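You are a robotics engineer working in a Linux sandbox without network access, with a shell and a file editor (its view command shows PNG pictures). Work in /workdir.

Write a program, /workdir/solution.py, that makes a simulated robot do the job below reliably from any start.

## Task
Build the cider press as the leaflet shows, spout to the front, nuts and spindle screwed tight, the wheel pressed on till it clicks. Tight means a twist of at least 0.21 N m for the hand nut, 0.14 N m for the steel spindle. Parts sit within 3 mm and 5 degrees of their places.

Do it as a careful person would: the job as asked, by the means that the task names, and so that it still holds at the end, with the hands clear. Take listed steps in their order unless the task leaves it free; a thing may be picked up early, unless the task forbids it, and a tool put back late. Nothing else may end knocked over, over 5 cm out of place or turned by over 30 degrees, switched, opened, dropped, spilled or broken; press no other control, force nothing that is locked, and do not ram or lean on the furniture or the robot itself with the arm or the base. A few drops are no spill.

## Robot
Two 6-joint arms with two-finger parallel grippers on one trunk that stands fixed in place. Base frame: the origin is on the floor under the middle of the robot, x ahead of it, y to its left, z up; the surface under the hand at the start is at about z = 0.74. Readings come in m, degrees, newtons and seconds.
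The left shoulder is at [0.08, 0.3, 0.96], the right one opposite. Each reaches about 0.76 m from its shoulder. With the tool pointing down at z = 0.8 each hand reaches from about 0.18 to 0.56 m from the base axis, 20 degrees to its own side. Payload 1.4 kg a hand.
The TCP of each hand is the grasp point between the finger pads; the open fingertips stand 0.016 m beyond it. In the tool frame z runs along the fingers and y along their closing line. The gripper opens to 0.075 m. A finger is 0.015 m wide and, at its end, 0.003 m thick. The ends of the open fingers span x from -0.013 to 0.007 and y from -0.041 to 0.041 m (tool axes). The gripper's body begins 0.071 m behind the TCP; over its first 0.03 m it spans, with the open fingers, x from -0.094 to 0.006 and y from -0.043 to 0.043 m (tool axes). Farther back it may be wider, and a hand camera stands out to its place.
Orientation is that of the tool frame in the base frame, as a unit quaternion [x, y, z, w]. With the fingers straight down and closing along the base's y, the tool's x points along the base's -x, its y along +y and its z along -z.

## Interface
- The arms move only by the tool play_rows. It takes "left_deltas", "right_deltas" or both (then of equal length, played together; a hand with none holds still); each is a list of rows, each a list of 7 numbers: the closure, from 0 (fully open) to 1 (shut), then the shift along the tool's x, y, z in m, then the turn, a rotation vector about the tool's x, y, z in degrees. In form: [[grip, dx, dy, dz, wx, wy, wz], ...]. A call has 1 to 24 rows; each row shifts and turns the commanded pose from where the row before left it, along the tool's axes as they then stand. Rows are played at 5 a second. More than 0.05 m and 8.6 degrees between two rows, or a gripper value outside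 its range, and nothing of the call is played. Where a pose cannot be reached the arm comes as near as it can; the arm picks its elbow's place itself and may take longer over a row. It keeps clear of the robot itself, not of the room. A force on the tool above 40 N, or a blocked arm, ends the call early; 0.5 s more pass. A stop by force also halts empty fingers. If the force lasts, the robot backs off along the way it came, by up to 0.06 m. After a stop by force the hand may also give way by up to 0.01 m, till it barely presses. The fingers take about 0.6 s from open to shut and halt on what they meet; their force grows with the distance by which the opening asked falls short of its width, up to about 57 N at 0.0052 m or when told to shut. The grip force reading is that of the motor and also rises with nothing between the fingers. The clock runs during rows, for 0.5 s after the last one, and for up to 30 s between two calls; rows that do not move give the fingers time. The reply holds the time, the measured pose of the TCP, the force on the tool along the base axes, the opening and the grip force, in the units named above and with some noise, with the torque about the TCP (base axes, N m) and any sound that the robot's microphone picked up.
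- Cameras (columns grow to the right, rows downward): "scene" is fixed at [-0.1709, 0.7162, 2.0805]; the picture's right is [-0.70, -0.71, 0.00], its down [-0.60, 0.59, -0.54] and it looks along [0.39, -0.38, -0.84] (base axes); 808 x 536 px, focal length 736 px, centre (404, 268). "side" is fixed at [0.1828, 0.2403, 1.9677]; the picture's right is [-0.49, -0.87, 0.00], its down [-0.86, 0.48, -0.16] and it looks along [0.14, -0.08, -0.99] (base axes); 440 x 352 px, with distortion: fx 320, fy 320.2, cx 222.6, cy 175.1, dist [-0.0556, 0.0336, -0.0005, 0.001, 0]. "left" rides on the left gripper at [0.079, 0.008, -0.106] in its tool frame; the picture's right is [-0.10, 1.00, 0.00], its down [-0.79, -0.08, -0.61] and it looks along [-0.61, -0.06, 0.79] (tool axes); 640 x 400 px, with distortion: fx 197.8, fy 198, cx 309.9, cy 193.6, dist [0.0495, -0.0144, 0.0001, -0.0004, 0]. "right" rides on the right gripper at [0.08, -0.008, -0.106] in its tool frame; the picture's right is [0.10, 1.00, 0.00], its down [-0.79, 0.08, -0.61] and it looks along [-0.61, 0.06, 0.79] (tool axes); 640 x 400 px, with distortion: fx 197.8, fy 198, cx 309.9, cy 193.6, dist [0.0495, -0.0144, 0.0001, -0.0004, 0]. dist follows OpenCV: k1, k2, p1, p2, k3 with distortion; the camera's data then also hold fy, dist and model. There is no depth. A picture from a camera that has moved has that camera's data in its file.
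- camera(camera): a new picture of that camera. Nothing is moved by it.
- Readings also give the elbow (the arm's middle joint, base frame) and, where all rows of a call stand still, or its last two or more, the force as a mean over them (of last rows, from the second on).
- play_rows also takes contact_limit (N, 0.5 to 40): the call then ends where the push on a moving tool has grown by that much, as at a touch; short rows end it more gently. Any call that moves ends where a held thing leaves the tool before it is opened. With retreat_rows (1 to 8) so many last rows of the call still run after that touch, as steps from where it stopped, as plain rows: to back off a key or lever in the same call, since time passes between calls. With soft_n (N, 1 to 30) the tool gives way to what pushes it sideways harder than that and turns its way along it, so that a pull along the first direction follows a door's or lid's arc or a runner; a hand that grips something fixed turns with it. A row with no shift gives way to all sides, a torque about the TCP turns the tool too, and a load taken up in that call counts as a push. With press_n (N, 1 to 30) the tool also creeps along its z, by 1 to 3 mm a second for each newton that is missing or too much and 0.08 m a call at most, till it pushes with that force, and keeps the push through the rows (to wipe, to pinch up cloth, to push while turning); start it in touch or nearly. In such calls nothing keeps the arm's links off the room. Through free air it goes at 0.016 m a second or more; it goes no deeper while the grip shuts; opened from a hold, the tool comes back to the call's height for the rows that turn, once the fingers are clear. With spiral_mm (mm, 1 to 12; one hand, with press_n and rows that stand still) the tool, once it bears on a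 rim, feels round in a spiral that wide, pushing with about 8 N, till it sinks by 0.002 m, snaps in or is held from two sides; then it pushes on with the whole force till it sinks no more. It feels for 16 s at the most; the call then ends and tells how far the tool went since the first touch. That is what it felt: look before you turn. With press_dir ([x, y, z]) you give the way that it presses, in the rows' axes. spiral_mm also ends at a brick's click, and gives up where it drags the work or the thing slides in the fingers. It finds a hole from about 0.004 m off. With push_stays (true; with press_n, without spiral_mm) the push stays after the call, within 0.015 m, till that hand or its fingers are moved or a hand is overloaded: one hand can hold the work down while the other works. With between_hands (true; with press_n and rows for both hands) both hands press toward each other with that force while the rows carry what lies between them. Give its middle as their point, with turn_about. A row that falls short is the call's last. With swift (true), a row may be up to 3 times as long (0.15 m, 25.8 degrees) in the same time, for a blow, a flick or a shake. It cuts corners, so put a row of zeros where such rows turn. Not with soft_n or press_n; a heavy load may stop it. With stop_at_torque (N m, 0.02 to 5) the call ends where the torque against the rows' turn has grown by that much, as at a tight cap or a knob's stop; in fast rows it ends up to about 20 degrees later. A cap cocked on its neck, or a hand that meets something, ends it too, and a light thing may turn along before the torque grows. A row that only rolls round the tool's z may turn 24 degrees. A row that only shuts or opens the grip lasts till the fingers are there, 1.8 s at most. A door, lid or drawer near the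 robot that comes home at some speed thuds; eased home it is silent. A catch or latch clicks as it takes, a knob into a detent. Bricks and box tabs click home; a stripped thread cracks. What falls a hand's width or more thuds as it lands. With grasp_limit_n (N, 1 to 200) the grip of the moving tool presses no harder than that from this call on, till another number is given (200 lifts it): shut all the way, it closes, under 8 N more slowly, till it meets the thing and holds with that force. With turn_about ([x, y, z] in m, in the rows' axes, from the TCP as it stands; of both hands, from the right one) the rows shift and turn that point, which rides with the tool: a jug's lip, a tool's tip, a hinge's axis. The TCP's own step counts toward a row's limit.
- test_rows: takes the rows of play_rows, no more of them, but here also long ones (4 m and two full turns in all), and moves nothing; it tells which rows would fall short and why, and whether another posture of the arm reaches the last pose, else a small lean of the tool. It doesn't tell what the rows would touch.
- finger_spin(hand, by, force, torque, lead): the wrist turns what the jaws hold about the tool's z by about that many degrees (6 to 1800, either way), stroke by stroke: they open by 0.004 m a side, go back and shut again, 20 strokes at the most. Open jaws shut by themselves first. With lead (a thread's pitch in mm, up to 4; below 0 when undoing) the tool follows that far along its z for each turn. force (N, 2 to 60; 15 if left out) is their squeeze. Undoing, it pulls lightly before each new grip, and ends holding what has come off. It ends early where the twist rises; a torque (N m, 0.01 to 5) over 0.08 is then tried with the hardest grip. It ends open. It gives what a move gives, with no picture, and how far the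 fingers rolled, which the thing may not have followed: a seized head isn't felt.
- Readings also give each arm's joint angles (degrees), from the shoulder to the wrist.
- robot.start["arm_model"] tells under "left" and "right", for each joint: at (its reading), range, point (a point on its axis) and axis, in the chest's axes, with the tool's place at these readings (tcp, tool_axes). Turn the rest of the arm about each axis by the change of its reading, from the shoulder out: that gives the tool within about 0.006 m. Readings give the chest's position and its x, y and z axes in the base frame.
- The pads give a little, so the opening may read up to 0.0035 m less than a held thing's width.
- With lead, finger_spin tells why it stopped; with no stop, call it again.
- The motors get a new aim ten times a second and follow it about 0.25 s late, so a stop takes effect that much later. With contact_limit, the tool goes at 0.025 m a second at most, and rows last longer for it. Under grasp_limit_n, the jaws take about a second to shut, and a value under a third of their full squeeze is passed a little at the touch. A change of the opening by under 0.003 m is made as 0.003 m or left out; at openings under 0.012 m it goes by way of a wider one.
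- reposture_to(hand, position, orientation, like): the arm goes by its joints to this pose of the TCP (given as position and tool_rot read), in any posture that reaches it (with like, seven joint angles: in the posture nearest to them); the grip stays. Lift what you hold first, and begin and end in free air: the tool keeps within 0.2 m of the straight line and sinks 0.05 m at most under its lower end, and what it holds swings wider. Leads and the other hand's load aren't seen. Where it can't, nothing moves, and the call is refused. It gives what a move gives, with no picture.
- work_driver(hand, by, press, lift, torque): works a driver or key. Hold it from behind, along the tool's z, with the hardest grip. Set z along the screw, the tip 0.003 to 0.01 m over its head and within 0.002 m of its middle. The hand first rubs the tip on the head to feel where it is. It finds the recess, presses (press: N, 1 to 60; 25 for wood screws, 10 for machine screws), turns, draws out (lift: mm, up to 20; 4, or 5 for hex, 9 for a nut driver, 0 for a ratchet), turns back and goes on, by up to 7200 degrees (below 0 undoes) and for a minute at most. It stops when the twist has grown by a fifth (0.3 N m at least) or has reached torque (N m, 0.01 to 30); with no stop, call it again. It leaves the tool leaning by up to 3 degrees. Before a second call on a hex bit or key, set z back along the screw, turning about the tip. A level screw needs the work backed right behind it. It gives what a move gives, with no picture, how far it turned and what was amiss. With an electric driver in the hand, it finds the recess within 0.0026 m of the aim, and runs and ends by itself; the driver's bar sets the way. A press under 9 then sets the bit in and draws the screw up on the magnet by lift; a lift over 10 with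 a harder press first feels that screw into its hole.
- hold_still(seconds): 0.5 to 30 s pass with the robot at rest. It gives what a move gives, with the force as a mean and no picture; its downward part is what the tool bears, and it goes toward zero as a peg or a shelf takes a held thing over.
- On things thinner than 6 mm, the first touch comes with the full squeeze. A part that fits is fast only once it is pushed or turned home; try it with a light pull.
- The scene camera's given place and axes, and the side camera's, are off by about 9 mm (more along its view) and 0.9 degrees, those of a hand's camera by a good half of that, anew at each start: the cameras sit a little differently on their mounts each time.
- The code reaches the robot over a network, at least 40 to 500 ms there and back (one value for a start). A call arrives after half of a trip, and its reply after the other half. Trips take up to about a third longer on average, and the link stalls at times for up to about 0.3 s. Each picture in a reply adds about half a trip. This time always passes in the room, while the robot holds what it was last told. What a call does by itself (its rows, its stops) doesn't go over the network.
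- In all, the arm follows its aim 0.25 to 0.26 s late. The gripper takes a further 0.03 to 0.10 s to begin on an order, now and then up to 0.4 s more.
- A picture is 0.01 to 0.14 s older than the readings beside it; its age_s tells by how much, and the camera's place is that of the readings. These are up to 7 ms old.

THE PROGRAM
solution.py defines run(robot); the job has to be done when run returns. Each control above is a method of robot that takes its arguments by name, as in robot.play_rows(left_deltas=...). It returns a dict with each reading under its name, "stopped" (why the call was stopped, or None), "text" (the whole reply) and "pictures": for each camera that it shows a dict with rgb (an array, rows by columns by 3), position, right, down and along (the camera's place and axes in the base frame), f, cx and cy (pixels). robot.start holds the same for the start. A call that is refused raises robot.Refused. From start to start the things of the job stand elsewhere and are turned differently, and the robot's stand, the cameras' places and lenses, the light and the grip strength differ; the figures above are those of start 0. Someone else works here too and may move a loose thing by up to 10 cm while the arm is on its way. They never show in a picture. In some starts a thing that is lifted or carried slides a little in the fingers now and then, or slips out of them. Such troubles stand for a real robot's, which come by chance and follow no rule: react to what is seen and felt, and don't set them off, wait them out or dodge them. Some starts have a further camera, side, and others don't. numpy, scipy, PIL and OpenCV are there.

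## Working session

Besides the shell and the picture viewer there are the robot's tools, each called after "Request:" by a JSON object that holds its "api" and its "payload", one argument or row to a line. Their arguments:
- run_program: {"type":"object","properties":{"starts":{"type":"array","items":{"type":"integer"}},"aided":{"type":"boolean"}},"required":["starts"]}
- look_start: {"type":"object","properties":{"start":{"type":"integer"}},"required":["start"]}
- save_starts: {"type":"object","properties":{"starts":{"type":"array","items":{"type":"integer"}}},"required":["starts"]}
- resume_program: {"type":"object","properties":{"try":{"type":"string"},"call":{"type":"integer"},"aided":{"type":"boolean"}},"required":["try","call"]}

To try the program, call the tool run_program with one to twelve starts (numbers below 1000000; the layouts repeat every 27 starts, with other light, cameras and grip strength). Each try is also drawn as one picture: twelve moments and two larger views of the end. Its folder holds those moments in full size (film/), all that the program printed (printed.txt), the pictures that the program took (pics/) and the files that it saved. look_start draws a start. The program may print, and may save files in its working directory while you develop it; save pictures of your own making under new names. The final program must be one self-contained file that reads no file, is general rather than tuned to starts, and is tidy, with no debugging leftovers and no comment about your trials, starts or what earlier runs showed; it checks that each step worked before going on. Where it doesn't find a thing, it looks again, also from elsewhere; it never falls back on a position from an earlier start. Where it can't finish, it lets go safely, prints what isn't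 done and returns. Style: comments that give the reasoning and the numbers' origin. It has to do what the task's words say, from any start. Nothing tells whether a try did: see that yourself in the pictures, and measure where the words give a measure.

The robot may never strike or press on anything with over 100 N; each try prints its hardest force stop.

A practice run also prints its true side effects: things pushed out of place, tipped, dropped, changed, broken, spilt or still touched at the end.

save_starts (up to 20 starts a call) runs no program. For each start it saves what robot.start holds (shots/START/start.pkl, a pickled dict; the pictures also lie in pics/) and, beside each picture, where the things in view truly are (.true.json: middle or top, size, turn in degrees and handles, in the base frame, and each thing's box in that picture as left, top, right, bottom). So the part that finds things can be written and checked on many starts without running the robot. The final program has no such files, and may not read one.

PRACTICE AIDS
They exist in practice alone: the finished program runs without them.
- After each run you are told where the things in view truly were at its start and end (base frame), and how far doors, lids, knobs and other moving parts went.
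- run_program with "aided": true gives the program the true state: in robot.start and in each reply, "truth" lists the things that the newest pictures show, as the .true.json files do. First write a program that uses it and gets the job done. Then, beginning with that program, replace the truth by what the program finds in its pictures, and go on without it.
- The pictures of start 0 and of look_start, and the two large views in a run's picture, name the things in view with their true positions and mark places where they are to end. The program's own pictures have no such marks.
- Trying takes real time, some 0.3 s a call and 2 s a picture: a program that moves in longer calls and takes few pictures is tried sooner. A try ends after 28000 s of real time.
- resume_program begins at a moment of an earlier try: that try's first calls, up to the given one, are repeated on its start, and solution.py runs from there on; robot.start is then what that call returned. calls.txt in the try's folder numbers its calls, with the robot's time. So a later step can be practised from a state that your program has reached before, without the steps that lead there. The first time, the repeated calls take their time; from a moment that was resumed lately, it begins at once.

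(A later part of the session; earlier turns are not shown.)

```bash
cd /workdir/dev; cat src/87_fetching.py src/90_building.py
```

```text
# --------------------------------------------------------------------------------------
# Getting a part into a hand with a hold that suits its seat: at once, after setting it down
# elsewhere, from the other hand, or after drawing it within reach.
# --------------------------------------------------------------------------------------

# What a second grip counts for, on top of the costs of its postures.
DETOUR = 3.0
# Where a fingertip sinks in behind the wall of a ring, or behind the wheel's rim between two spokes, in mm.
HOOKS = {RING: apply(turn_z(np.arange(0, 360, 5)), [(40, 0, 18)]), HOOP: apply(turn_z(np.arange(0, 360, 5)), [(40, 0, 15.5)]),
         WHEEL: apply(turn_z(np.arange(30, 360, 60)), [(26, 0, 6)])}


class Fetcher(Handler):
    def has_room(self, thing, pose, gap):
        """Whether a thing can lie at this pose: on the table, and this far from all else."""
        points = apply(pose, thing.kind.shape.cloud)
        return ((points[:, :2] @ self.table[:, :2].T + self.table[:, 2]).max() < 0.01
                and gaps_to(points, self.world.scene([thing]), gap).min() > gap)

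    def stopovers(self, thing, takes, gives):
        """Seats in which a thing can wait: free slots of the ring for a stave, then places on the table with room."""
        if thing.kind is STAVE:
            yield from (seat for seat in self.seats if seat.kind is STAVE and not any(map(seat.has, self.world.all_of(STAVE)))
                        and seat is not self.next_seat())
        spots = self.rng.uniform((0.25, -0.6, TABLE_Z), (0.6, 0.75, TABLE_Z), (1500, 3))
        # Both arms that are to work there should find it at a handy distance, about 0.36 m.
        far = sum(np.min([np.abs(size((spots - shoulder(site.arm.hand)[:3, 3])[:, :2]) - 0.36) for site in sites], 0) ** 2
                  for sites in (takes, gives))
        poses = moved(turn_z(self.rng.uniform(0, 360, len(spots))) @ thing.kind.rests[0], spots)
        order = np.argsort(far + self.rng.uniform(0, 0.01, len(spots)))
        for pose in itertools.islice((pose for pose in poses[order] if self.has_room(thing, pose, 0.02)), 30):
            yield Seat(thing.kind, self.base, scaled(inverse(self.base.pose) @ pose, 1 / MM), entry=12)

    def by_stopover(self, thing, takes, gives):
        """The best way to set a thing down for another hold: its cost, and what does it."""
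        kind, scene, ways = thing.kind, self.world.scene([thing]), [(np.inf, None, None, None)]
        for stop in self.stopovers(thing, takes, gives):
            leaves = [Site(take.arm, kind, stop.pose(), kind.rise, scene, np.isfinite(take.cost)) for take in takes]
            if any(np.isfinite(leave.cost.min()) for leave in leaves):
                onward = min((Site(give.arm, kind, stop.pose(), kind.rise, scene, np.isfinite(give.cost)).cost + give.cost).min()
                             for give in gives)
                ways += [((take.cost + leave.cost).min() + onward, take, leave, stop) for take, leave in zip(takes, leaves)]
        cost, take, leave, stop = min(ways, key=lambda way: way[0])

        def do():
            self.take(thing, take, (take.cost + leave.cost).argmin())
            self.set_down(thing, stop)

        return cost + DETOUR, do

    def set_down(self, thing, seat):
        arm = thing.holder
        self.carry_to(thing, seat)
        if seat in self.seats:
            self.insert(thing, seat)
            self.let_go(thing, seat)
            thing.seated = False
            return
        self.look_at_held(thing)
        arm.follow(arm.line(seat.pose(-0.002) @ inverse(thing.pose)), 0.12, free=False)
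        off = (thing.place() - seat.pose())[:3, 3]
        if off[2] > 0.006:
            raise Trouble(f"the {thing.kind.name} did not come down to the table")
        self.world.put(thing, moved(seat.pose(), off * [1, 1, 0]), SET_DOWN if lean_of(seat.pose()) < 5 else ROLLING)
        self.back_off(arm)
        self.look(arm)

    def offers(self, thing, take, give):
        """Promising ways to hold a thing out to the other hand: a rough cost, the hold, and the posture."""
        (grips, holds), giver, count = holds_of(thing.kind), take.arm, 60
        seconds = self.rng.permutation(np.argsort(give.cost)[:min(np.isfinite(give.cost).sum(), 150)])[:60]
        wanted = (thing.kind.alike[self.rng.integers(thing.kind.turns, size=(2, len(seconds)))] @ holds[seconds]).reshape(-1, 4, 4)
        body, scene = (-0.02, 0, -0.08, 1), self.world.scene([thing])
        for grip, _ in itertools.product(thing.kind.grips, range(5)):
            first = np.where(grips == grip, take.cost + self.rng.uniform(0, 3, len(holds)), np.inf).argmin()
            if grips[first] is grip and np.isfinite(take.cost[first]):
                tools = leaning(self.rng.uniform((0.3, -0.1, 0.98), (0.44, 0.1, 1.12), (count, 3)),
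                                -SIDE[giver.hand] * self.rng.uniform(10, 100, count), self.rng.uniform(30, 110, count),
                                self.rng.uniform(-110, 110, count))
                joints, carried = giver.joints_to(tools), (thing.kind.shape, inverse(holds[first]))
                # The hands' bodies need room, and the part's weight should not swing it between the pads.
                crowded = 12 * np.exp(-(size(wanted @ body - holds[first] @ body) / 0.1) ** 2)
                others = strain(joints_for(give.arm.hand, (tools @ carried[1])[:, None] @ wanted))
                lever = np.cross(apply(carried[1], thing.kind.shape.middle), tools[:, 2, :3])[:, 1]
                own = take.cost[first] + strain(joints) + 150 * thing.kind.mass * np.abs(lever)
                rough = own + (others + crowded + np.tile(give.cost[seconds], 2)).min(1)
                k = rough.argmin()
                if np.isfinite(rough[k]) and clearance(giver, joints[[k]], grip.width, scene, 0.02, carried)[0] > 1:
                    yield rough[k], own[k], take, first, joints[k], give

    def by_hand(self, thing, takes, gives):
        """The best way to pass a thing from one hand to the other: its cost, and what does it."""
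        kind, (grips, holds), best = thing.kind, holds_of(thing.kind), (np.inf,)
        offers = [offer for take in takes for give in gives if take.arm is not give.arm
                  for offer in self.offers(thing, take, give)]
        for _, own, take, first, joints, give in sorted(offers, key=lambda offer: offer[0])[:40]:
            pose = take.arm.tool(joints) @ inverse(holds[first])
            if own + give.cost.min() < best[0]:
                cost = own + self.meeting(thing, pose, take.arm, joints, grips[first], give)[0]
                best = min(best, (cost, take, first, pose, give), key=lambda way: way[0])

        def do():
            _, take, first, pose, give = best
            giver = take.arm
            self.take(thing, take, first)
            turn = kind.alike[size(to_step(thing.pose @ kind.alike @ holds[first])[:, 3:]).argmin()]
            self.park(give.arm)
            self.go(giver, giver.joints_to(pose @ inverse(thing.pose @ turn)))
            self.look_at_held(thing)
            cost, retake, second = self.meeting(thing, thing.place(), giver, giver.joints, giver.grip, give)
            if not np.isfinite(cost):
                raise Trouble(f"the other hand cannot get at the {kind.name}")
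            self.take(thing, retake, second)

        return best[0] + DETOUR, do

    def meeting(self, thing, pose, giver, joints, grip, give):
        """Cost, site and hold for taking a thing out of a hand, which has to open and draw back afterwards."""
        scene = self.world.scene([thing]) + giver.outline(joints, grip.width) + giver.outline(joints, grip.opening)[:1] \
            + giver.outline(giver.joints_to(giver.tool(joints) @ shift(z=-STANDOFF)), grip.opening)
        retake = Site(give.arm, thing.kind, pose, 0, scene, np.isfinite(give.cost))
        costs = retake.cost + give.cost
        return costs.min(), retake, costs.argmin()

    def draw_near(self, thing):
        """Draw a ring or wheel that is out of reach toward a shoulder, with the shut fingers laid over its near wall."""
        arm = min(self.arms, key=lambda arm: size(thing.middle() - shoulder(arm.hand)[:3, 3]))
        scene, heading, count = self.world.scene([thing]), heading_to(arm.hand, thing.middle()), 600
        pulls = [-length * turn_z(heading + aside)[:3, 0] for length in (0.11, 0.08, 0.05) for aside in (0, -15, 15, -30, 30)]
        pull = next((pull for pull in pulls if all(self.has_room(thing, moved(thing.pose, part * pull), 0.008)
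                                                  for part in (0.5, 0.75, 1))), None)
        if pull is None or thing.kind not in HOOKS or lean_of(thing.pose) > 5:
            raise NoWay(f"the {thing.kind.name} is out of reach")
        tip = max(apply(thing.pose, HOOKS[thing.kind][:, 0] * MM), key=lambda tip: tip @ pull)
        tilts = self.rng.uniform(40, 68, count)
        tools = leaning(tip, heading + self.rng.uniform(-15, 15, count), tilts, self.rng.uniform(-110, 110, count)) \
            @ shift(z=-FINGER[0, 0] * MM)
        costs = 0.1 * tilts
        for by in (-0.004 * UP, 0.025 * UP, pull - 0.004 * UP):
            joints = arm.joints_to(moved(tools, by))
            costs = costs + strain(joints) + np.where(clearance(arm, joints, 0, scene) > 0.8, 0, np.inf)
        if not np.isfinite(costs.min()):
            raise NoWay(f"the {thing.kind.name} is out of reach")
        hook = inverse(thing.pose) @ tools[costs.argmin()]
        self.report("hook tilt %.0f cost %.1f" % (tilts[costs.argmin()], costs.min()), None, None, arm)
        self.park(self.world.other(arm))
        self.go(arm, arm.joints_to(moved(thing.pose @ hook, 0.025 * UP)), 0)
        self.look(arm)
        arm.follow(arm.line(thing.pose @ hook), 0.15, free=False)
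        start, tool = thing.pose, arm.tool()
        arm.follow([arm.joints], free=False, press=3)
        arm.follow(arm.line(moved(tool, pull), tool), 0.2, free=False, press=3)
        drawn = (arm.tool() - tool)[:3, 3] * [1, 1, 0]
        arm.follow(arm.line(moved(arm.tool(), 0.04 * UP)), 0.3, free=False)
        self.world.put(thing, moved(start, drawn), (0.012, 0.012, 0.0001, 0.05, 0.05, 12))
        self.look(arm)

    def put_aside(self, thing):
        """Set a held thing down wherever it can be."""
        take, kind, scene = InHand(thing), thing.kind, self.world.scene([thing])
        for stop in self.stopovers(thing, [take], [take]):
            if np.isfinite(Site(take.arm, kind, stop.pose(), kind.rise, scene, np.isfinite(take.cost)).cost.min()):
                return self.set_down(thing, stop)
        raise NoWay(f"there is no place to set the {kind.name} down")

    def lay_down(self, thing):
        """The last resort: lower a held thing onto whatever is under it, and let go there."""
        arm = thing.holder
        for _ in range(40):
            before = arm.tool()
            arm.follow(arm.line(moved(before, -0.012 * UP)), 0.2, free=False)
            if (before - arm.tool())[2, 3] < 0.004:
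                break
        self.world.put(thing, thing.place(), ROLLING)
        self.back_off(arm)

    def site_of(self, thing, seat, arm, chosen=None):
        """Where an arm takes a thing.  One that is in its seat already is only just lifted."""
        if thing.holder is arm:
            return InHand(thing)
        rise = 0.002 if seat.has(thing) else thing.kind.rise
        return Site(arm, thing.kind, thing.pose, rise, self.world.scene([thing]), chosen)

    def missed_later(self, things, seat):
        """For each of some like things, what it costs to fill the other seats of their kind without it."""
        later = [other for other in self.seats if other.kind is seat.kind and other is not seat and not other.done]
        if len(things) == 1 or not later:
            return dict.fromkeys(things, 0)
        takes, table = np.array([[self.site_of(thing, seat, arm).cost for arm in self.arms] for thing in things]), []
        for k, other in enumerate(later):
            scene = self.world.scene() + [(seat.kind.shape, before.pose()) for before in [seat] + later[:k]]
            # The later a seat comes, the fewer things will still stand in each other's way.
            table.append(self.costs_to(other, takes, scene) * 0.85 ** (k + 1))
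        tables = [np.delete(table, k, 1) for k in range(len(things))]
        return {thing: rest[linear_sum_assignment(rest)].sum() for thing, rest in zip(things, tables)}

    def costs_to(self, seat, takes, scene):
        """The cost of bringing each of some things to a seat, given that of taking it for each arm and hold."""
        gives = np.array([seat.site(arm, scene).cost for arm in self.arms])
        return np.minimum((takes + gives).min((1, 2)), min(gives.min(), 100) + 3 * DETOUR)

    def fetch(self, things, seat):
        """Take one of these like things with a hold that suits the seat.  Returns it."""
        kind, later = things[0].kind, self.missed_later(things, seat)
        for _ in range(5):
            arms = [things[0].holder] if things[0].holder else self.arms
            gives = [seat.site(arm, self.world.scene(things[:len(things) == 1])) for arm in self.arms]
            gives, ways = [give for give in gives if np.isfinite(give.cost.min())], [(np.inf, np.inf, None, None)]
            if not gives:
                raise NoWay(f"the place of the {kind.name} is out of reach")
            for thing, give in itertools.product(things, [give for give in gives if give.arm in arms]):
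                take = self.site_of(thing, seat, give.arm, np.isfinite(give.cost))
                # After a mishap another hold may do better, and one that has just failed is given up.
                costs = take.cost + give.cost + self.rng.uniform(0, min(seat.failures, 3), len(take.cost))
                costs += np.inf if thing.holder is not None and seat.regrip else 0
                ways.append((costs.min() + later[thing], costs.min(), thing,
                             functools.partial(self.take, thing, take, costs.argmin())))
            _, cost, thing, do = min(ways, key=lambda way: way[0])
            self.report("direct %s %.1f" % (kind.name, cost), None, None, self.arms[0])
            if cost > AWKWARD and not (seat.has(things[0]) and np.isfinite(cost)):
                sites = {thing: [self.site_of(thing, seat, arm) for arm in arms] for thing in things}
                handy = min(things, key=lambda thing: min(site.cost.min() for site in sites[thing]) + later[thing])
                takes = [site for site in sites[handy] if np.isfinite(site.cost.min())]
                detours = (self.by_hand, self.by_stopover) if kind in (STAVE, BEAM) else (self.by_stopover, self.by_hand)
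                for detour in detours if takes else ():
                    other = detour(handy, takes, gives)
                    self.report("%s %.1f" % (detour.__name__, other[0]), None, None, self.arms[0])
                    if other[0] < cost:
                        (cost, do), thing = other, handy
                    if cost < 2 * AWKWARD:
                        break
                if np.isinf(cost):
                    thing, do = handy, functools.partial(self.put_aside if handy.holder else self.draw_near, handy)
            seat.thing, seat.regrip, things = thing, False, [thing]
            do()
            if thing.holder is not None:
                return thing
        raise NoWay(f"no hold was found for the {kind.name}")
# --------------------------------------------------------------------------------------
# The job, step by step as on the leaflet.
# --------------------------------------------------------------------------------------

# A part with this much play or more is set onto the axis of the press by sight.
ROOMY = 0.0009
# How many mishaps one part may have before the job is given up.
PATIENCE = 10


class Builder(Screwer):
    def plan(self):
        """The seats in the leaflet's order.  Heights follow from the parts' sizes, the lead-ins from their edges."""
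        base = self.base
        pan, ring, hoop, beam, spindle = (self.world.all_of(kind)[0] for kind in (PAN, RING, HOOP, BEAM, SPINDLE))
        # The hoop takes the top 12 mm of the staves.
        hoop_z = SLOT_FLOOR + STAVE_TOP - 12
        # The pan's spout goes between two pins 16 mm high, then its bowl between four studs 9 mm high.
        return [Seat(PAN, base, shift(z=PLATE_TOP), entry=16, lip=9, free=2, play=2),
                Seat(RING, pan, shift(z=PAN_FLOOR), entry=8, free=2.5, play=0.9),
                *(Seat(STAVE, ring, turn_z(45 * k) @ shift(60.4, 0, SLOT_FLOOR) @ turn_z(90), entry=16, free=8, sway=2)
                  for k in range(8)),
                Seat(HOOP, ring, shift(z=hoop_z), entry=12, free=3, play=3),
                Seat(RAM, hoop, shift(z=BOSS_TOP - PAN_FLOOR - hoop_z), entry=101, free=3, play=3),
                Seat(BEAM, base, shift(z=SHOULDER_Z) @ turn_z(90), entry=ROD_TOP - SHOULDER_Z, free=3),
                # A nut slides 10.5 mm down its rod before it bites, the spindle 25.5 mm down its hole.
                *(Seat(NUT, base, shift(0, y, ROD_TOP - 10.5), entry=11.2, spins=True,
                       thread=Thread(1.25, SHOULDER_Z + BEAM_TOP, 0.21)) for y in (-ROD_Y, ROD_Y)),
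                Seat(SPINDLE, beam, shift(z=BEAM_TOP - 25.5), entry=25.5, free=5, spins=True,
                     thread=Thread(1.75, PLATE_TOP + BOSS_TOP + RAM_TOP + 1, 0.14)),
                Seat(WHEEL, spindle, shift(z=66.7), entry=11.6, free=3, spins=True)]

    def order_staves(self):
        """Sort the staves' seats so that none bars the way to a later one.

        The order is found from its end: last comes the seat that is easiest with all the others filled.
        """
        seats = [seat for seat in self.seats if seat.kind is STAVE]
        first = self.seats.index(seats[0])
        takes = np.array([[self.site_of(stave, seats[0], arm).cost for arm in self.arms] for stave in self.world.all_of(STAVE)])
        while seats:
            last = min(seats, key=lambda seat: self.costs_to(
                seat, takes, self.world.scene() + [(STAVE.shape, other.pose()) for other in seats if other is not seat]).mean())
            seats.remove(last)
            self.seats[first + len(seats)] = last
        self.report(" ".join("%d" % (round(yaw_of(seat.relative) / 45 - 2) % 8) for seat in self.seats if seat.kind is STAVE), None, None, self.arms[0])

    def drift(self, thing):
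        """How far a part is off the axis of the press.  The pan shares its own with the ring that sits in it."""
        parts = [thing, *self.world.all_of(RING)] if thing.kind is PAN else [thing]
        return np.mean([self.off_axis(part.pose) for part in parts], 0)

    def drag_pan(self, pan):
        """Drag the pan, with all that stands in it, onto the axis: by its spout, with a pull that grows till it slides."""
        (grips, holds), scene = holds_of(SPOUT), self.world.scene([pan]) + [(BOWL.shape, pan.pose)]
        site = min((Site(arm, SPOUT, pan.pose, 0, scene) for arm in self.arms), key=lambda site: site.cost.min())
        if not np.isfinite(site.cost.min()):
            raise NoWay("no hand gets at the spout")
        arm, hold = site.arm, site.cost.argmin()
        self.reach_for(pan, arm, grips[hold], holds[hold])
        self.shut_on(pan, arm)
        self.report("drag %s tilt %.0f cost %.1f" % (arm.hand, lean_of(arm.tool() @ turn_x(180)), site.cost.min()), None, None, arm)
        way, seen_at, middle = -self.drift(pan), arm.tool(), (inverse(arm.tool()) @ pan.pose)[:3, 3]
        goal = arm.joints_to(moved(arm.tool(), way))
        turns = np.sign(goal - arm.joints)
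        # The pull is aimed through the pan's middle.  Once that slides, it goes about 5 mm for each further newton.
        for pull in np.arange(0, 9, 0.2):
            arm.play([arm.aim(goal, turns, pull, unit(way), middle)] * 2)
            if size((arm.tool() - seen_at)[:3] @ (0, 0, PAD, 1)) > 0.0005:
                self.world.loosen(pan, 2 * CREEP)
                self.look(arm)
                seen_at = arm.tool()
                self.report("pull %.1f %s" % (pull, self.drift(pan) / MM), pan, None, arm)
                if -self.drift(pan) @ unit(way) < 0.0005:
                    break
        arm.push([0])
        self.back_off(arm)

    def true_up(self, kind):
        """See whether a seated part has crept near the 3 mm that are allowed, and if so centre it."""
        seat = next(seat for seat in self.seats if seat.kind is kind)
        for tries_left in (3, 2, 1, 0):
            self.world.loosen(seat.thing, 2 * CREEP)
            list(itertools.islice(self.views_of(seat.thing.middle(), 0.23, []), 2))
            self.report("drift %s %s" % (kind.name, self.drift(seat.thing) / MM), seat.thing, None, self.arms[0])
            # Pictures tell it to better than a millimetre.
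            if size(self.drift(seat.thing)) < 0.0017 or not tries_left:
                break
            try:
                if kind is PAN:
                    self.drag_pan(seat.thing)
                else:
                    self.fetch([seat.thing], seat)
                    self.centre(seat.thing, seat)
                    self.let_go(seat.thing, seat)
            except NoWay:
                if not seat.thing.seated:
                    raise
                break
        if size(self.drift(seat.thing)) > 0.003:
            print(f"The {kind.name} stays {size(self.drift(seat.thing)) / MM:.1f} mm off the axis.")

    def fit(self, seat):
        """Bring a part into its seat, from whatever state an earlier mishap has left it in."""
        if seat.thing is None or not (seat.thing.seated and seat.has(seat.thing)):
            loose = [each for each in self.world.all_of(seat.kind) if not each.seated]
            thing = self.fetch([each for each in loose if each.holder or seat.has(each)][:1] or loose, seat)
            if not seat.has(thing):
                thing.holder.sounds = ""
                self.carry_to(thing, seat)
                self.insert(thing, seat)
            if seat.play >= ROOMY:
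                self.centre(thing, seat)
            if seat.kind is WHEEL:
                self.press_home(thing, seat)
            self.let_go(thing, seat)
        if seat.thread:
            self.screw(seat.thing, seat.thread, seat.failures)
        # Putting things into the pan shifts it.  It is set right for the hoop, and all again while there is still room.
        if seat is [each for each in self.seats if each.kind is STAVE][-1]:
            self.true_up(PAN)
        for kind in (PAN, HOOP, RAM) if seat.kind is RAM else ():
            self.true_up(kind)
        if seat.kind is RING:
            self.order_staves()
        seat.done = True

    def lose(self, thing):
        """Guess where a thing has landed that has left the fingers: in a place that it was just over, or on the table."""
        seat, thing.lost = self.next_seat(), True
        for pose, on in [thing.origin] + ([(seat.pose(), seat.on)] if seat else []):
            off = thing.middle() - apply(pose, thing.kind.shape.middle)
            if size(off[:2]) < 0.02 and off[2] < 0.05:
                return self.world.put(thing, pose, ASKEW, on=on)
        self.world.put(thing, moved(thing.kind.rests[0], thing.middle() * [1, 1, 0] + TABLE_Z * UP), ROLLING)
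        thing.fallen = True

    def recover(self):
        """Find out what the hands still hold, and get them clear."""
        for arm in self.arms:
            arm.note(arm.robot.hold_still(seconds=1))
            if arm.held is not None and arm.is_empty():
                self.lose(arm.held)
            if not self.is_parked(arm):
                self.get_clear(arm)

    def look_for_strays(self):
        """Find the things that pictures have not shown in their places.  Staves are loose till the hoop is on."""
        hoop, = self.world.all_of(HOOP)
        for thing in self.world.things:
            loose = not thing.seated or (thing.kind is STAVE and not hoop.seated)
            if thing.holder is None and thing is not self.base and (thing.lost or (loose and thing.misses > 1)):
                self.find(thing)
        for seat in self.seats:
            seat.done = seat.done and seat.thing.seated

    def build(self):
        troubled = False
        while seat := self.next_seat():
            try:
                if troubled:
                    self.recover()
                self.look_for_strays()
                self.fit(seat := self.next_seat())
                troubled = False
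            except self.mishaps as trouble:
                print(f"While fitting the {seat.kind.name}: {trouble}.")
                troubled, seat.regrip = True, isinstance(trouble, BadHold)
                seat.failures += 3 if isinstance(trouble, NoWay) else 1
                if seat.failures > PATIENCE:
                    raise

    def leave(self):
        """Put down what is still held, and take the hands away."""
        for arm, attempt in itertools.product(self.arms, range(3)):
                if attempt and (arm.held is not None or not self.is_parked(arm)):
                    self.recover()
                if arm.held is not None:
                    (self.put_aside if attempt < 2 else self.lay_down)(arm.held)
                self.park(arm)


def run(robot):
    builder = Builder(robot)
    try:
        builder.survey()
        builder.seats = builder.plan()
        builder.build()
        print("The cider press is built.")
    except Exception as trouble:
        # Whatever it was, the hands still have to be emptied and taken away.
        left = [seat.kind.name for seat in builder.seats if not seat.done]
        print(f"Given up: {trouble}.  Not done: {', '.join(left) or 'all of it'}.")
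    builder.leave()
```

```bash
cd /workdir/dev; cat src/30_parts.py src/88_screwing.py t49.py
```

```text
# --------------------------------------------------------------------------------------
# The parts.  Sizes are in mm, fitted to the parts' edges in close pictures.  A part's frame
# lies in the middle of its underside, with z up as it sits in the press.
# --------------------------------------------------------------------------------------


class Grip:
    """Two opposite faces to hold a part by: their middle, the closing line (its y), width and free gap.

    The fingertips reach `past` that middle.  A grip `in_passing` only serves to hand the part on.
    """

    def __init__(self, middle, axes, width, gap=7, cost=0.0, past=7.5, in_passing=False):
        self.pose, self.depth = shift(*np.array(middle) * MM) @ axes, (FINGER[0, 0] - past) * MM
        self.width, self.opening, self.cost, self.in_passing = width * MM, (width + 2 * gap) * MM, cost, in_passing


class Kind:
    """What is known of a kind of part.

    `turns` is how many times in a full turn it looks alike.  `rests` are the poses in which it lies on
    the table at first, the usual one foremost, and `falls` those in which it may land.  `mass` is in kg, weighed in the hand.
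    """

    def __init__(self, name, solids, turns, grips=(), rests=(np.eye(4),), falls=(), mass=0.0, rise=25):
        self.name, self.shape, self.turns, self.grips, self.mass = name, Shape(solids), turns, grips, mass
        self.rise = rise * MM
        self.alike = turn_z(np.arange(turns) * 360 / turns)
        self.rests, self.falls = ([moved(pose, -UP * apply(pose, self.shape.corners)[:, 2].min()) for pose in poses]
                                  for poses in (rests, falls))


ROUND = 24
PLATE, PLATE_TOP, ROD_Y, SHOULDER_Z, ROD_TOP = (112, 148), 22, 122, 165.5, 204.8
PAN_FLOOR, BOSS_TOP, SLOT_FLOOR, RING_TOP, STAVE_TOP, RAM_TOP, BEAM_TOP = 3.6, 12, 4, 20, 100, 115.6, 22
ACROSS_X, ACROSS_Y, ACROSS_Z = turn_z(90), np.eye(4), turn_x(90)


def base_solids():
    solids = board(*PLATE, PLATE_TOP, 2)
    for side in (1, -1):
        solids += rod(8, PLATE_TOP, SHOULDER_Z, STEEL, shift(0, side * ROD_Y))
        solids += turned([(3.6, SHOULDER_Z), (3.6, ROD_TOP - 1.4), (2.4, ROD_TOP)], STEEL, shift(0, side * ROD_Y), 12)
        solids += turned([(5, PLATE_TOP), (5, 34.7), (2.9, 38.1)], BLACK, shift(-104.5, side * 19.5), 12)
        for x in (73, -73):
            solids += turned([(7, PLATE_TOP), (7, 25.7), (4.2, 31)], BLACK, shift(x, side * 73), 12)
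    return solids


def ring_solids():
    inner, slot_in, slot_out, outer = 50.5, 54.8, 66, 70.4
    solids = []
    for low, high, top in ((inner, slot_in, RING_TOP), (slot_in, slot_out, SLOT_FLOOR), (slot_out, outer, RING_TOP)):
        solids += wall([(low, high, 0), (low, high, top)], BLACK)
    end = np.array([[slot_in, 20.3], [slot_out, 20.3], polygon(8, slot_out)[0]])
    between = np.vstack([end, (end[1::-1] * [1, -1]) @ turn_z(45)[:2, :2].T])
    return solids + [solid(between, SLOT_FLOOR, RING_TOP, BLACK, turn_z(45 * k))[0] for k in range(8)]


def stave_solids(at=np.eye(4)):
    levels = ((17.5, 2.5, 0), (20, 5, 2.5), (20, 5, 93.5), (20, 3.5, STAVE_TOP))
    return stack([(oblong(-x, x, -y, y), z) for x, y, z in levels], WOOD, at)


def rack_with(slots, turns):
    return Kind("rack of staves", RACK.shape.solids + [stave_solids(slot)[0] for slot in slots], turns)


def beam_solids():
    solids = solid(oblong(-138, 138, -16, 16), 0, BEAM_TOP, RED)
    for x, radius in ((-ROD_Y, 4), (0, 5.9), (ROD_Y, 4)):
        solids += rod(radius, -0.05, BEAM_TOP + 0.05, BLACK, shift(x), 12)
    return solids


def wheel_solids():
    solids = hoop(35, 44, 9, RED, 24) + turned([(13, 0), (13, 22.6), (12.3, 23.3)], RED)
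    return solids + [solid(oblong(10, 36, -3.8, 3.8), 1, 7.2, RED, turn_z(60 * k))[0] for k in range(6)]


BASE = Kind("base", base_solids(), 1)
RACK = Kind("rack", solid(oblong(-112, 112, -46, 46), 0, 29.5, WOOD), 2)
CUP = Kind("cup", rod(28.2, 0, 7, WOOD) + rod(14, 7, 49, WOOD) + rod(8, 48.5, 49.1, HIDDEN), ROUND)
BOWL = Kind("bowl", hoop(92.3, 94.8, 23, STEEL, 48) + rod(92.7, 0, PAN_FLOOR, STEEL, sides=24)
            + stack([(polygon(8, r), z) for r, z in ((49.6, PAN_FLOOR), (49.6, 8), (47.3, BOSS_TOP))], STEEL), 8)
SPOUT = Kind("spout", [solid(oblong(-127.7, -94, *across), *upward, STEEL)[0] for across, upward in
                       (((-12.8, 12.8), (0, 3)), ((-12.8, -10.3), (3, 13)), ((10.3, 12.8), (3, 13)))], 1,
             [Grip((-122, 0, 7), ACROSS_Y, 25.6, 5, past=6)])
PAN = Kind("pan", BOWL.shape.solids + SPOUT.shape.solids, 1, mass=0.24,
           grips=[Grip(apply(turn_z(a), (93.6, 0, 16)), turn_z(a + 90), 2.2, 8) for a in range(-150, 151, 15)])
# In the pan the ring is held higher up, where the inner finger stays over the pan's boss.
RING = Kind("ring", ring_solids(), 8, falls=[turn_x(180)], mass=0.12,
            grips=[Grip((60.4, 0, 16), ACROSS_X, 20, 5), Grip((60.4, 0, 18), ACROSS_X, 20, 5, cost=3, past=4.5)])
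# A stave that goes in beside others is held so high up that the fingers pass over them.
STAVE = Kind("stave", stave_solids(), 2, rests=[turn_x(90)], mass=0.025, rise=32,
             grips=[Grip((0, 0, z), ACROSS_Y, 10, cost=cost) for z, cost in ((86, 0), (93, 0.8), (55, 1))]
             + [Grip((0, 0, 88), ACROSS_X, 40, 3.5, cost=1), Grip((0, 0, 55), ACROSS_X, 40, 3.5, cost=2),
                Grip((0, 0, 96), ACROSS_X, 40, 3, cost=2, past=4.5), Grip((0, 0, 99), ACROSS_X, 40, 3, cost=3.5, past=3.5)])
RACK_SLOTS = [shift(x, y, 8) for x in (-81, -27, 27, 81) for y in (-25, 25)]
FULL_RACK = rack_with(RACK_SLOTS, 2)
HOOP = Kind("hoop", wall([(50.4, 71.6, 0), (50.4, 71.6, 15.8), (52.1, 69.9, 17.5)], RED), 8,
            [Grip((61, 0, 12), ACROSS_X, 21.2)], mass=0.12)
RAM = Kind("ram", rod(48.5, 0, 14.8, WOOD, sides=32) + rod(14, 14.8, 107.5, WOOD) + rod(14.2, 107.5, RAM_TOP, STEEL), ROUND,
           [Grip((0, 0, 102), ACROSS_Y, 28, 8)], falls=[turn_y(108.8)], mass=0.12)
BEAM = Kind("beam", beam_solids(), 2, falls=[turn_x(90)], mass=0.39,
            grips=[Grip((x, 0, 12.5), ACROSS_Y, 32, cost=abs(x) / 50) for x in (0, -30, 30)]
            + [Grip((x, 0, 11), ACROSS_Z, 22, 5, cost=abs(x) / 50) for x in (-18, 18, -45, 45)])
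NUT = Kind("nut", rod(9.3, 0, 5.8, BLACK) + solid(polygon(8, 14.8), 5.8, 18.4, BLACK), 8,
           [Grip((0, 0, 13.5), ACROSS_X, 29.6, 8)], falls=[turn_y(90), turn_y(180)], mass=0.025)
SPINDLE = Kind("spindle", turned([(4.3, 0), (5.7, 1.5), (5.7, 50)], STEEL, sides=12) + solid(polygon(6, 13), 50, 64.5, STEEL)
               + rod(4.2, 64.5, 78.3, STEEL, sides=12), 6,
               [Grip((0, 0, 57), ACROSS_X, 26, 9), Grip((0, 0, 57), ACROSS_Y, 30, 6, cost=0.5)]
               + [Grip((0, 0, 40), turn_z(a), 11.4, 5, cost=1.0, past=4.5) for a in (0, 15, 30, 45)],
               turn_y(np.array([-81, -56])), mass=0.11)
WHEEL = Kind("wheel", wheel_solids(), 6, falls=[turn_y(156), turn_y(180)], mass=0.13,
             grips=[Grip((0, 0, 19), turn_z(a), 26) for a in (0, 15, 30, 45)]
             + [Grip(apply(turn_z(30), (39.5, 0, 7)), turn_z(120), 9, 4, cost=1, past=4, in_passing=True)])
# --------------------------------------------------------------------------------------
# Screwing.  An upright tool does not reach the threads, so the leaning hand swings round them.
# --------------------------------------------------------------------------------------

# A grip of 25 N slips at about 0.5 N m, so a stroke that runs into the seat does no harm.
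RUNNING_GRIP = 25
# How far a part on its thread may be off what a stroke should have made of it.
STROKE = (0.0001, 0.0001, 0.0004, 0.1, 0.1, 3)


class Thread:
    """Pitch, and height on the base at which the part comes to bear, in mm; the twist that is asked for in N m."""

    def __init__(self, pitch, home, tight):
        self.pitch, self.home = pitch * MM, home * MM
        # The joints' friction alone reads as up to 0.1 N m, and the twist should hold with half to spare.
        self.reading = 1.5 * tight + 0.12


class Screwer(Fetcher):
    def best_stroke(self, thing, travel, whim):
        """The arm, hold and length for strokes that can go on till the part has sunk by `travel`."""
        kind, (grips, holds), strokes = thing.kind, holds_of(thing.kind), []
        for arm in self.arms:
            site = Site(arm, kind, moved(thing.pose, -travel * UP), travel, self.world.scene([thing]), grips == grips[0])
            costs = site.costs + self.rng.uniform(0, whim, site.costs.shape)
            # A stroke ends on a like turn of the part, so that the next grip meets two flats again.
            for count in range(1, 1 + kind.turns * 135 // 360):
                costs = np.maximum(site.costs, np.roll(costs, 1, 0))
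                turn, hold = np.unravel_index(costs.argmin(), costs.shape)
                length = count * 360 / kind.turns
                strokes.append((costs.min() + 200 / length, arm, kind.alike[turn] @ holds[hold], length))
        cost, arm, hold, length = min(strokes, key=lambda stroke: stroke[0])
        if not np.isfinite(cost):
            raise NoWay(f"no hand can turn the {kind.name}")
        return arm, hold, length

    def screw(self, thing, thread, whim):
        """Turn a part down its thread, and on till it is tight."""

        def to_go():
            return (inverse(self.base.pose) @ thing.pose)[2, 3] - thread.home

        def arc(start, end):
            yaws = np.linspace(start, end, 2 + int(abs(end - start) / 7))[1:]
            return arm.joints_to(thing.pose @ turn_z(-yaws) @ shift(z=-thread.pitch * yaws / 360 * (end > start)) @ hold)

        arm, hold, length = self.best_stroke(thing, max(to_go(), 0.001), whim)
        self.reach_for(thing, arm, thing.kind.grips[0], hold)
        lead, first = thread.pitch * length / 360, thing.pose
        self.report("strokes %s %d tilt %d" % (arm.hand, length, lean_of(hold @ turn_x(180))), thing, None, arm)
        for stroke in range(int(max(to_go(), 0) / lead + 900 / length)):
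            # A picture tells the height to about 1.5 mm.  Near the seat the twist is felt every few degrees.
            near, turned, twist = to_go() < lead + 0.0017 + 0.001 * whim, 0, 0
            # The part lags the hand a little.  Every stroke ends at the same place, so that this does not add up.
            end = length + yaw_of(inverse(first) @ thing.pose)
            self.shut_on(thing, arm, 200 if near else RUNNING_GRIP)
            while turned < end and twist < thread.reading:
                further = min(turned + (end if not near else 10 if twist < 0.1 else 5), end)
                arm.follow(arc(turned, further), free=False, press=1.5 * (stroke < 3))
                turned, twist = further, arm.reply[arm.hand + "_torque"][2]
                self.report("turn %d %.1f %.2f %.1f" % (stroke, turned, twist, to_go() / MM), thing, None, arm)
            if twist >= thread.reading:
                arm.push([0])
                thing.pose = thing.pose @ turn_z(-turned) @ shift(z=-thread.pitch * turned / 360)
                self.back_off(arm)
                self.world.loosen(thing, STROKE)
                self.look(arm)
                if to_go() > 0.003:
                    raise Trouble(f"the {thing.kind.name} sticks {to_go() / MM:.0f} mm above its seat")
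                return
            arm.set_fingers(arm.grip.opening)
            thing.pose = thing.pose @ turn_z(length - end) @ shift(z=-lead)
            arm.follow(arc(length, 0))
            arm.pin()
            self.world.loosen(thing, STROKE)
            self.look(arm)
            arm.settle(thing.pose @ hold, 0.0015, tries=2)
        raise Trouble(f"the {thing.kind.name} did not get tight")
from devrun import *
VERBOSE[0]=0
for run in sys.argv[1:]:
    run=rundir(run);b=pickle.load(open(run+'/snap/survey.pkl','rb'));n=b.arms[0].robot;w=b.world;shots=[]
    for f in sorted(glob.glob(run+'/st/*.pkl')):
        k=int(os.path.basename(f)[:4])
        if k>n: break
        _,s=load(run,k);s.arm=[a for a in b.arms if a.hand==s.arm.hand][0];shots.append(s)
    sp,=w.all_of(SPINDLE);known=w.scene([sp])
    for s in shots: s.picture.balance(known+s.aim())
    t=time.time();g=Chart(shots,known,*b.whole_table()).likely(SPINDLE,SPINDLE.rests,known,b.rng)
    print(run[-12:],'was',sp.middle().round(3),'%.0fs'%(time.time()-t),['%.2f %s %.0f'%(s,(apply(p,SPINDLE.shape.middle)*1e3).round().astype(int),lean_of(p)) for s,p in g[:4]],flush=True)
```

```bash
cd /workdir; ls runs | tail -30; head -30 runs/045_start348/log.txt | cut -c1-200; cat runs/045_start348/printed.txt | head -20; cat dev/devrun.py; cat dev/full.py
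```

```text
042_start222
042_start224
042_start226
042_start230
043_start271
043_start274
043_start277
043_start280
043_start282
043_start284
043_start286
043_start287
043_start288
043_start289
043_start291
043_start293
044_start286
044_start313
045_start332
045_start334
045_start336
045_start338
045_start339
045_start340
045_start345
045_start346
045_start348
045_start349
045_start350
045_start361
  #7 l cam 5.2mm 2.95° (0.1s) bas79/174
  #10 l cam 13.5mm 5.82° (0.1s) bas99/234
  #13 l cam 16.4mm 0.94° (0.0s) bas100/180
  #17 l cam 4.5mm 0.96° (0.0s) bas99/242
  #21 l cam 2.2mm 0.85° (0.1s) bas100/214
  #24 l cam 1.4mm 0.55° (0.0s) bas96/246
  #27 l cam 1.2mm 0.25° (0.1s) bas99/237
  #30 l cam 1.0mm 0.19° (0.0s) bas100/68
  #33 l cam 0.4mm 0.23° (0.0s) bas100/52
  #36 l cam 0.2mm 0.13° (0.0s) bas100/50
  #48 r cam 18.7mm 0.83° (0.1s) bas94/241
  #51 r cam 8.8mm 0.71° (0.1s) bas79/215
  #77 r cam 0.6mm 0.40° (0.1s) bas96/258
  #80 r cam 1.6mm 0.11° (0.0s) bas98/190
  #83 r cam 0.7mm 0.22° (0.1s) bas96/215
  #86 r cam 1.0mm 0.40° (0.0s) bas96/214
  #89 r cam 0.8mm 0.39° (0.1s) bas81/253
  #92 r cam 0.5mm 0.16° (0.0s) bas97/67
  #95 r cam 0.3mm 0.07° (0.0s) bas100/18
  #98 r cam 1.2mm 0.11° (0.0s) bas100/64
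    rack of staves 0.58 98  F [ 0.1 -0.3  0.1] w75.1   
    beam 0.90 98  F [ 0.1 -0.3  0.1] w75.1   
    hoop 0.89 98  F [ 0.1 -0.3  0.1] w75.1   
    ring 0.95 98  F [ 0.1 -0.3  0.1] w75.1   
    ram 0.78 98  F [ 0.1 -0.3  0.1] w75.1   
    wheel 0.93 98  F [ 0.1 -0.3  0.1] w75.1   
    cup 0.23 98  F [ 0.1 -0.3  0.1] w75.1   
    nut 0.87 98  F [ 0.1 -0.3  0.1] w75.1   
    nut 0.93 98  F [ 0.1 -0.3  0.1] w75.1   
  #7 l cam 0.8mm 0.29° (0.2s) bas100/165
stave: the stave is not where it was. | stave: the cup was not found. | stave: the stave was not found. | stave: the cup was not found. | stave: the stave is not where it was. | ... | !! call 1900 heard snap  | LATE BUILT | RESULT done 12 failures [(2, 'stave', 1), (5, 'stave', 3), (10, 'spindle', 1)] time 4403 wait 3725 robot 4036  rss 263
"""Development harness: counts calls, saves states for offline replay and for resume_program."""
import sys,time,pickle,copyreg,os,glob,traceback
sys.path.insert(0,'/workdir');sys.path.insert(0,'/workdir/dev')
import numpy as np,cv2
np.set_printoptions(precision=2,suppress=True,linewidth=200)
import sol
from sol import *
Thing.on=None
def wrap(angle,period=360.0): return (angle+period/2)%period-period/2
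KINDS={k.name:k for k in vars(sol).values() if isinstance(k,Kind)}
def kind_named(n): return KINDS[n]
copyreg.pickle(Kind,lambda k:(kind_named,(k.name,)))
_si=Shape.__init__
Shape.__init__=lambda s,solids:_si(s,[(c if c.ndim==3 else c.reshape(2,-1,3),a,b) for c,a,b in solids])
copyreg.pickle(Shape,lambda s:(Shape,(s.solids,)))
class Proxy:
    def __init__(s,robot): s.robot=robot;s.n=0;s.start=robot.start;s.Refused=robot.Refused;s.truth={};s.t=0;s.wait=0;s.last=None
    def __getattr__(s,name):
        if name.startswith('__'): raise AttributeError(name)
        def call(**kw):
            t=time.time();s.n+=1;r=getattr(s.robot,name)(**kw);s.wait+=time.time()-t;s.t=r.get('t',s.t)
            if name=='camera': s.last=r
            if r.get('heard') or r.get('stopped'): print('!! call',s.n,name,'heard',r.get('heard'),'stopped',r.get('stopped'))
            return r
        return call
    def __reduce__(s): return (int,(s.n,))
def save(obj,name):
    with open(name,'wb') as f: pickle.dump(obj,f)
def strip(arm_list):
    for a in arm_list: a.reply={k:v for k,v in a.reply.items() if k!='pictures'}
VERBOSE=[1]
_absorb=World.absorb
def absorb(self,shot,*a,**k):
    rb=shot.arm.robot
    if isinstance(rb,Proxy):
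        if not hasattr(shot,'n'): shot.n=rb.n;shot.truth=(rb.last or {}).get('truth')
        strip(self.arms);os.makedirs('st',exist_ok=True);rgb=shot.picture.rgb;shot.picture.rgb=None
        if not os.path.exists('st/%04d.pkl'%shot.n): save((self,shot),'st/%04d.pkl'%shot.n)
        shot.picture.rgb=rgb
    t=time.process_time();cam=shot.arm.camera(shot.joints);r=_absorb(self,shot,*a,**k)
    if VERBOSE[0]:
        d=to_step(inverse(cam)@shot.picture.pose)
        print('  #%s %s cam %.1fmm %.2f° (%.1fs)'%(getattr(shot,'n','?'),shot.arm.hand[0],size(d[:3])*1e3,size(d[3:]),time.process_time()-t),' '.join('%s%s%d/%d'%(x.kind.name[:3],'*' if x.holder else '',x.match*100,x.points) for x in self.things if x.points>7 and (VERBOSE[0]>1 or x.holder or not x.confirmed() or x.kind is BASE)))
    return r
World.absorb=absorb
_shot=Shot.__init__
def shot_init(self,arm,other):
    _shot(self,arm,other)
    if isinstance(arm.robot,Proxy): self.n=arm.robot.n;self.truth=(arm.robot.last or {}).get('truth')
Shot.__init__=shot_init
def rundir(run): return sorted(glob.glob(f'/workdir/runs/{run}')or glob.glob(f'/workdir/runs/{run}*'))[-1] if not run.startswith('/') else run
def picfile(run,n):
    run=rundir(run)
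    fs=sorted((f for f in glob.glob(f'{run}/pics/*.png') if not os.path.basename(f).startswith('000')),key=lambda f:int(os.path.basename(f).split('_')[0]))
    cs=[int(l.split()[0]) for l in open(f'{run}/calls.txt') if l.split()[-1]=='camera']
    st=[int(os.path.basename(f)[:4]) for f in sorted(glob.glob(f'{run}/st/*.pkl'))]
    if n not in cs or st[-1]!=cs[-1]: cs=st
    return fs[cs.index(n)-len(cs)]
def load(run,n):
    """(world, shot) as they were before picture n was absorbed"""
    run=rundir(run)
    w,s=pickle.load(open(f'{run}/st/%04d.pkl'%n,'rb'))
    w.rng=getattr(w,'rng',np.random.default_rng(0));upgrade(w)
    s.picture.rgb=cv2.imread(picfile(run,n))[...,::-1].copy();s.picture.gains=np.ones(3,np.float32)
    return w,s
def draw(w,shot,scale=2,crop=None,extra=(),gamma=.8):
    pic=shot.picture;scene=w.scene()+list(extra);n=len(scene);scene+=shot.aim()
    rgb=pic.rgb*pic.gains;im=np.clip((rgb[...,::-1]/np.percentile(rgb,90))**gamma*220,0,255).astype(np.uint8);im=cv2.resize(im,None,fx=scale,fy=scale,interpolation=cv2.INTER_CUBIC)
    for k in range(n+1):
        e=Edges(pic,scene,k)
        for (u,v),su in zip((e.pixels+.5)*scale-.5,e.sure):
            cv2.circle(im,(int(round(u*8)),int(round(v*8))),5,(0,255,0) if su else (255,255,0),-1,cv2.LINE_AA,3)
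    if crop is not None: im=im[int(crop[1]*scale):int(crop[3]*scale),int(crop[0]*scale):int(crop[2]*scale)]
    return im
def show(run,ns,scale=1.5,crop=(60,0,580,260),cols=2,fit=True,out='/workdir/tmp/a.png'):
    from montage import montage
    ims=[]
    for n in ns:
        w,s=load(run,n)
        if fit: w.absorb(s)
        ims.append(draw(w,s,scale,crop))
    cv2.imwrite(out,montage(ims,cols,labels=ns))
import json
def offline_shot(f,arm,other=None):
    d=json.load(open(f[:-4]+'.json'));d['rgb']=cv2.imread(f)[...,::-1]
    s=Shot.__new__(Shot);s.arm=arm;s.picture=Picture(d);s.joints=joints_for(arm.hand,s.picture.pose@inverse(arm.mount));s.width=75;s.other=[] if other is None else other.outline()
    return s
# ---- snapshots for resume_program, and traces
GRIPS={id(g):(k.name,i) for k in KINDS.values() for i,g in enumerate(k.grips)}
def grip_named(k,i): return KINDS[k].grips[min(i,len(KINDS[k].grips)-1)]
copyreg.pickle(Grip,lambda g:(grip_named,GRIPS[id(g)]))
def snap(b,name):
    rb=b.arms[0].robot;strip(b.arms);os.makedirs('snap',exist_ok=True);save(b,'snap/%s.pkl'%name);print('== snap',name,'call',rb.n,'t',rb.t)
def restore(rb,run,name):
    b=pickle.load(open(rundir(run)+'/snap/%s.pkl'%name,'rb'));rb.n=b.arms[0].robot
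    for a in b.arms: a.robot=rb
    upgrade(b.world)
    return b
def upgrade(w):
    for a in w.arms:
        if a.drag.shape[1]==4: a.drag,a.drag_cov=USUAL_DRAG.copy(),DRAG_SPREAD[:,:,None]**2*np.eye(6)
    if len(w.arms[0].errors)==30:
        for a in w.arms:
            a.errors=np.r_[a.errors,np.zeros(6)];w.slots[a]=np.r_[w.slots[a],w.play_slots[a]]
            m=joints_for(a.hand,a.read);a.joints=m-PLAY*np.tanh((a.command-m)/.12)
def mm(step): return '[%s | %s]'%(' '.join('%.1f'%v for v in step[:3]*1e3),' '.join('%.1f'%v for v in step[3:]))
def force(arm):
    r=arm.reply;return np.array(r.get(arm.hand+'_mean force',r[arm.hand+'_force']))
def rel(thing,seat): return to_step(inverse(shift(*seat.pose()[:3,3]))@thing.place()@inverse(moved(seat.pose(),-seat.pose()[:3,3])))
def tell(tag,thing,seat,arm=None):
    arm=arm or thing.holder;print('   ',tag,arm.robot.n,mm(rel(thing,seat)) if seat else '','F',force(arm).round(1),'w%.1f'%(arm.width*1e3),'m%d/%d'%(thing.match*100,thing.points) if thing else '',arm.reply.get('heard',''),arm.reply.get('stopped') or '',flush=True)
def truth(b,name):
    rb=b.arms[0].robot;return [(np.round(np.array(t['centre'])*1e3).astype(int).tolist(),t.get('yaw')) for t in (rb.last or {}).get('truth',[]) if name in t['name']] or [None]
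FOLLOW=[]
_follow=Arm.follow
def follow(self,stops,*a,**k):
    if not isinstance(self.robot,Proxy): return _follow(self,stops,*a,**k)
    j0=self.joints.copy();m0=joints_for(self.hand,self.read);g=np.array(stops[-1]);lead={w:self.aim(g,w)-g+w*k.get('urge',0) for w in (1,-1)};last=g-(np.array(stops[-2]) if len(stops)>1 else j0)
    try: return _follow(self,stops,*a,**k)
    finally:
        FOLLOW.append(dict(n=self.robot.n,hand=self.hand,j0=j0,m0=m0,goal=np.array(stops[-1]),j1=self.joints.copy(),m1=joints_for(self.hand,self.read),lead=lead,a=a,k=k,stops=len(stops),last=last,held=self.held and self.held.kind.name,F=force(self)))
        if len(FOLLOW)%10==0: save(FOLLOW,'follow.pkl')
Arm.follow=follow
Bench.report=lambda b,tag,th,seat,arm=None:tell(tag,th,seat,arm)
if not hasattr(sys.modules['__main__'],'Refused'): sys.modules['__main__'].Refused=type('Refused',(Exception,),{})
"""Dev harness round the whole job: snapshots after every seat, truth beside the estimates."""
from devrun import *
NAMES={'pan':'juice pan','ring':'slotted ring','stave':'oak stave','hoop':'top hoop','ram':'wooden ram','beam':'cross beam','nut':'hand nut','spindle':'steel spindle'}
def near_truth(b,thing):
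    rb=b.arms[0].robot;T=[t for t in (rb.last or {}).get('truth',[]) if t['name']==NAMES.get(thing.kind.name)]
    if not T: return None
    t=min(T,key=lambda t:size(np.array(t['centre'])-thing.middle()));return np.round(np.array(t['centre'])*1e3).astype(int).tolist(),t.get('yaw')
_fit=Builder.fit
def fit(b,seat):
    rb=b.arms[0].robot;k=b.seats.index(seat);print('-- fit',k,seat.kind.name,'call',rb.n,'t',rb.t,flush=True)
    _fit(b,seat)
    print('++ done',k,seat.kind.name,'fails',seat.failures,'at',mm(to_step(inverse(b.base.pose)@seat.thing.pose)),'truth',near_truth(b,seat.thing));snap(b,'s%02d'%k)
Builder.fit=fit
_recover=Builder.recover
def recover(b):
    snap(b,'t%04d'%b.arms[0].robot.n);_recover(b)
Builder.recover=recover
_take=Handler.take
def take(b,thing,site,hold):
    grips,holds=holds_of(thing.kind);print('    take',thing.kind.name,site.arm.hand,'grip',hold//240,'tilt %.0f'%lean_of(thing.place()@holds[hold]@turn_x(180)),'at',thing.middle().round(3),near_truth(b,thing));_take(b,thing,site,hold)
Handler.take=take
EARLY=(PAN,RING,STAVE,HOOP,RAM);LIMIT=[8000,5500];T0=time.time();sol.PATIENCE=7
_next=Builder.next_seat
def next_seat(b):
    seat=_next(b)
    if seat and sys._getframe(1).f_code.co_name=='build':
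        if time.time()-T0>LIMIT[0]: raise RuntimeError('dev time limit')
        if time.time()-T0>LIMIT[1] and seat.kind in EARLY and not any(a.held for a in b.arms) and sys._getframe(1).f_locals.get('troubled'): raise RuntimeError('dev skip')
    return seat
Builder.next_seat=next_seat
def go_on(b,rb,f=None):
    t=time.time()
    try:
        if f: f(b)
        if not b.seats:
            b.survey();b.seats=b.plan()
            print('survey',' '.join('%s%s'%(x.kind.name,'?'*bool(x.lost))+str((x.middle()[:2]*1e3).round().astype(int)) for x in b.world.things if x.kind is not STAVE));snap(b,'survey')
        try: b.build();print('BUILT')
        except Exception:
            if _next(b).kind not in EARLY: raise
            traceback.print_exc(file=sys.stdout);print('SKIP to the beam from',b.seats.index(_next(b)),[(k,s.failures) for k,s in enumerate(b.seats) if s.failures])
            b.leave();b.seats=[s for s in b.seats if s.done or s.kind not in EARLY]
            for x in b.world.things:
                if x.kind in EARLY: x.lost=False;x.misses=-999
            Builder.look_for_strays=lambda b:[b.find(x) for x in b.world.things if x.lost and x.holder is None and x.kind not in EARLY]
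            b.build();print('LATE BUILT')
    except Exception: traceback.print_exc(file=sys.stdout)
    try: b.leave()
    except Exception: traceback.print_exc(file=sys.stdout)
    print('RESULT done',sum(s.done for s in getattr(b,'seats',[])),'failures',[(k,s.kind.name,s.failures) for k,s in enumerate(getattr(b,'seats',[])) if s.failures],'time %.0f wait %.0f robot %.0f calls %d'%(time.time()-t,rb.wait,rb.t,rb.n))
def logged(do):
    """all prints go to log.txt; only troubles and the result are printed"""
    import resource
    with open('log.txt','w',buffering=1) as f,contextlib.redirect_stdout(f): do()
    L=open('log.txt').read().splitlines();out=[]
    for l in L:
        if l.startswith(('While','!!','RESULT','BUILT','Given','LATE','SKIP')) or 'Error' in l:
            l=l.replace('While fitting the ','').replace('stopped None','').replace('play_rows ','')[:110]
            if not out or out[-1]!=l: out.append(l)
    print(' | '.join(out[:5]+['...']+out[-3:] if len(out)>9 else out),'rss',resource.getrusage(0).ru_maxrss//1024)
def whole(robot):
    rb=Proxy(robot);logged(lambda:go_on(Builder(rb),rb))
def resume(robot,run,name,f=None):
    rb=Proxy(robot);b=restore(rb,run,name);b.world.rng=b.rng;logged(lambda:go_on(b,rb,f))
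```

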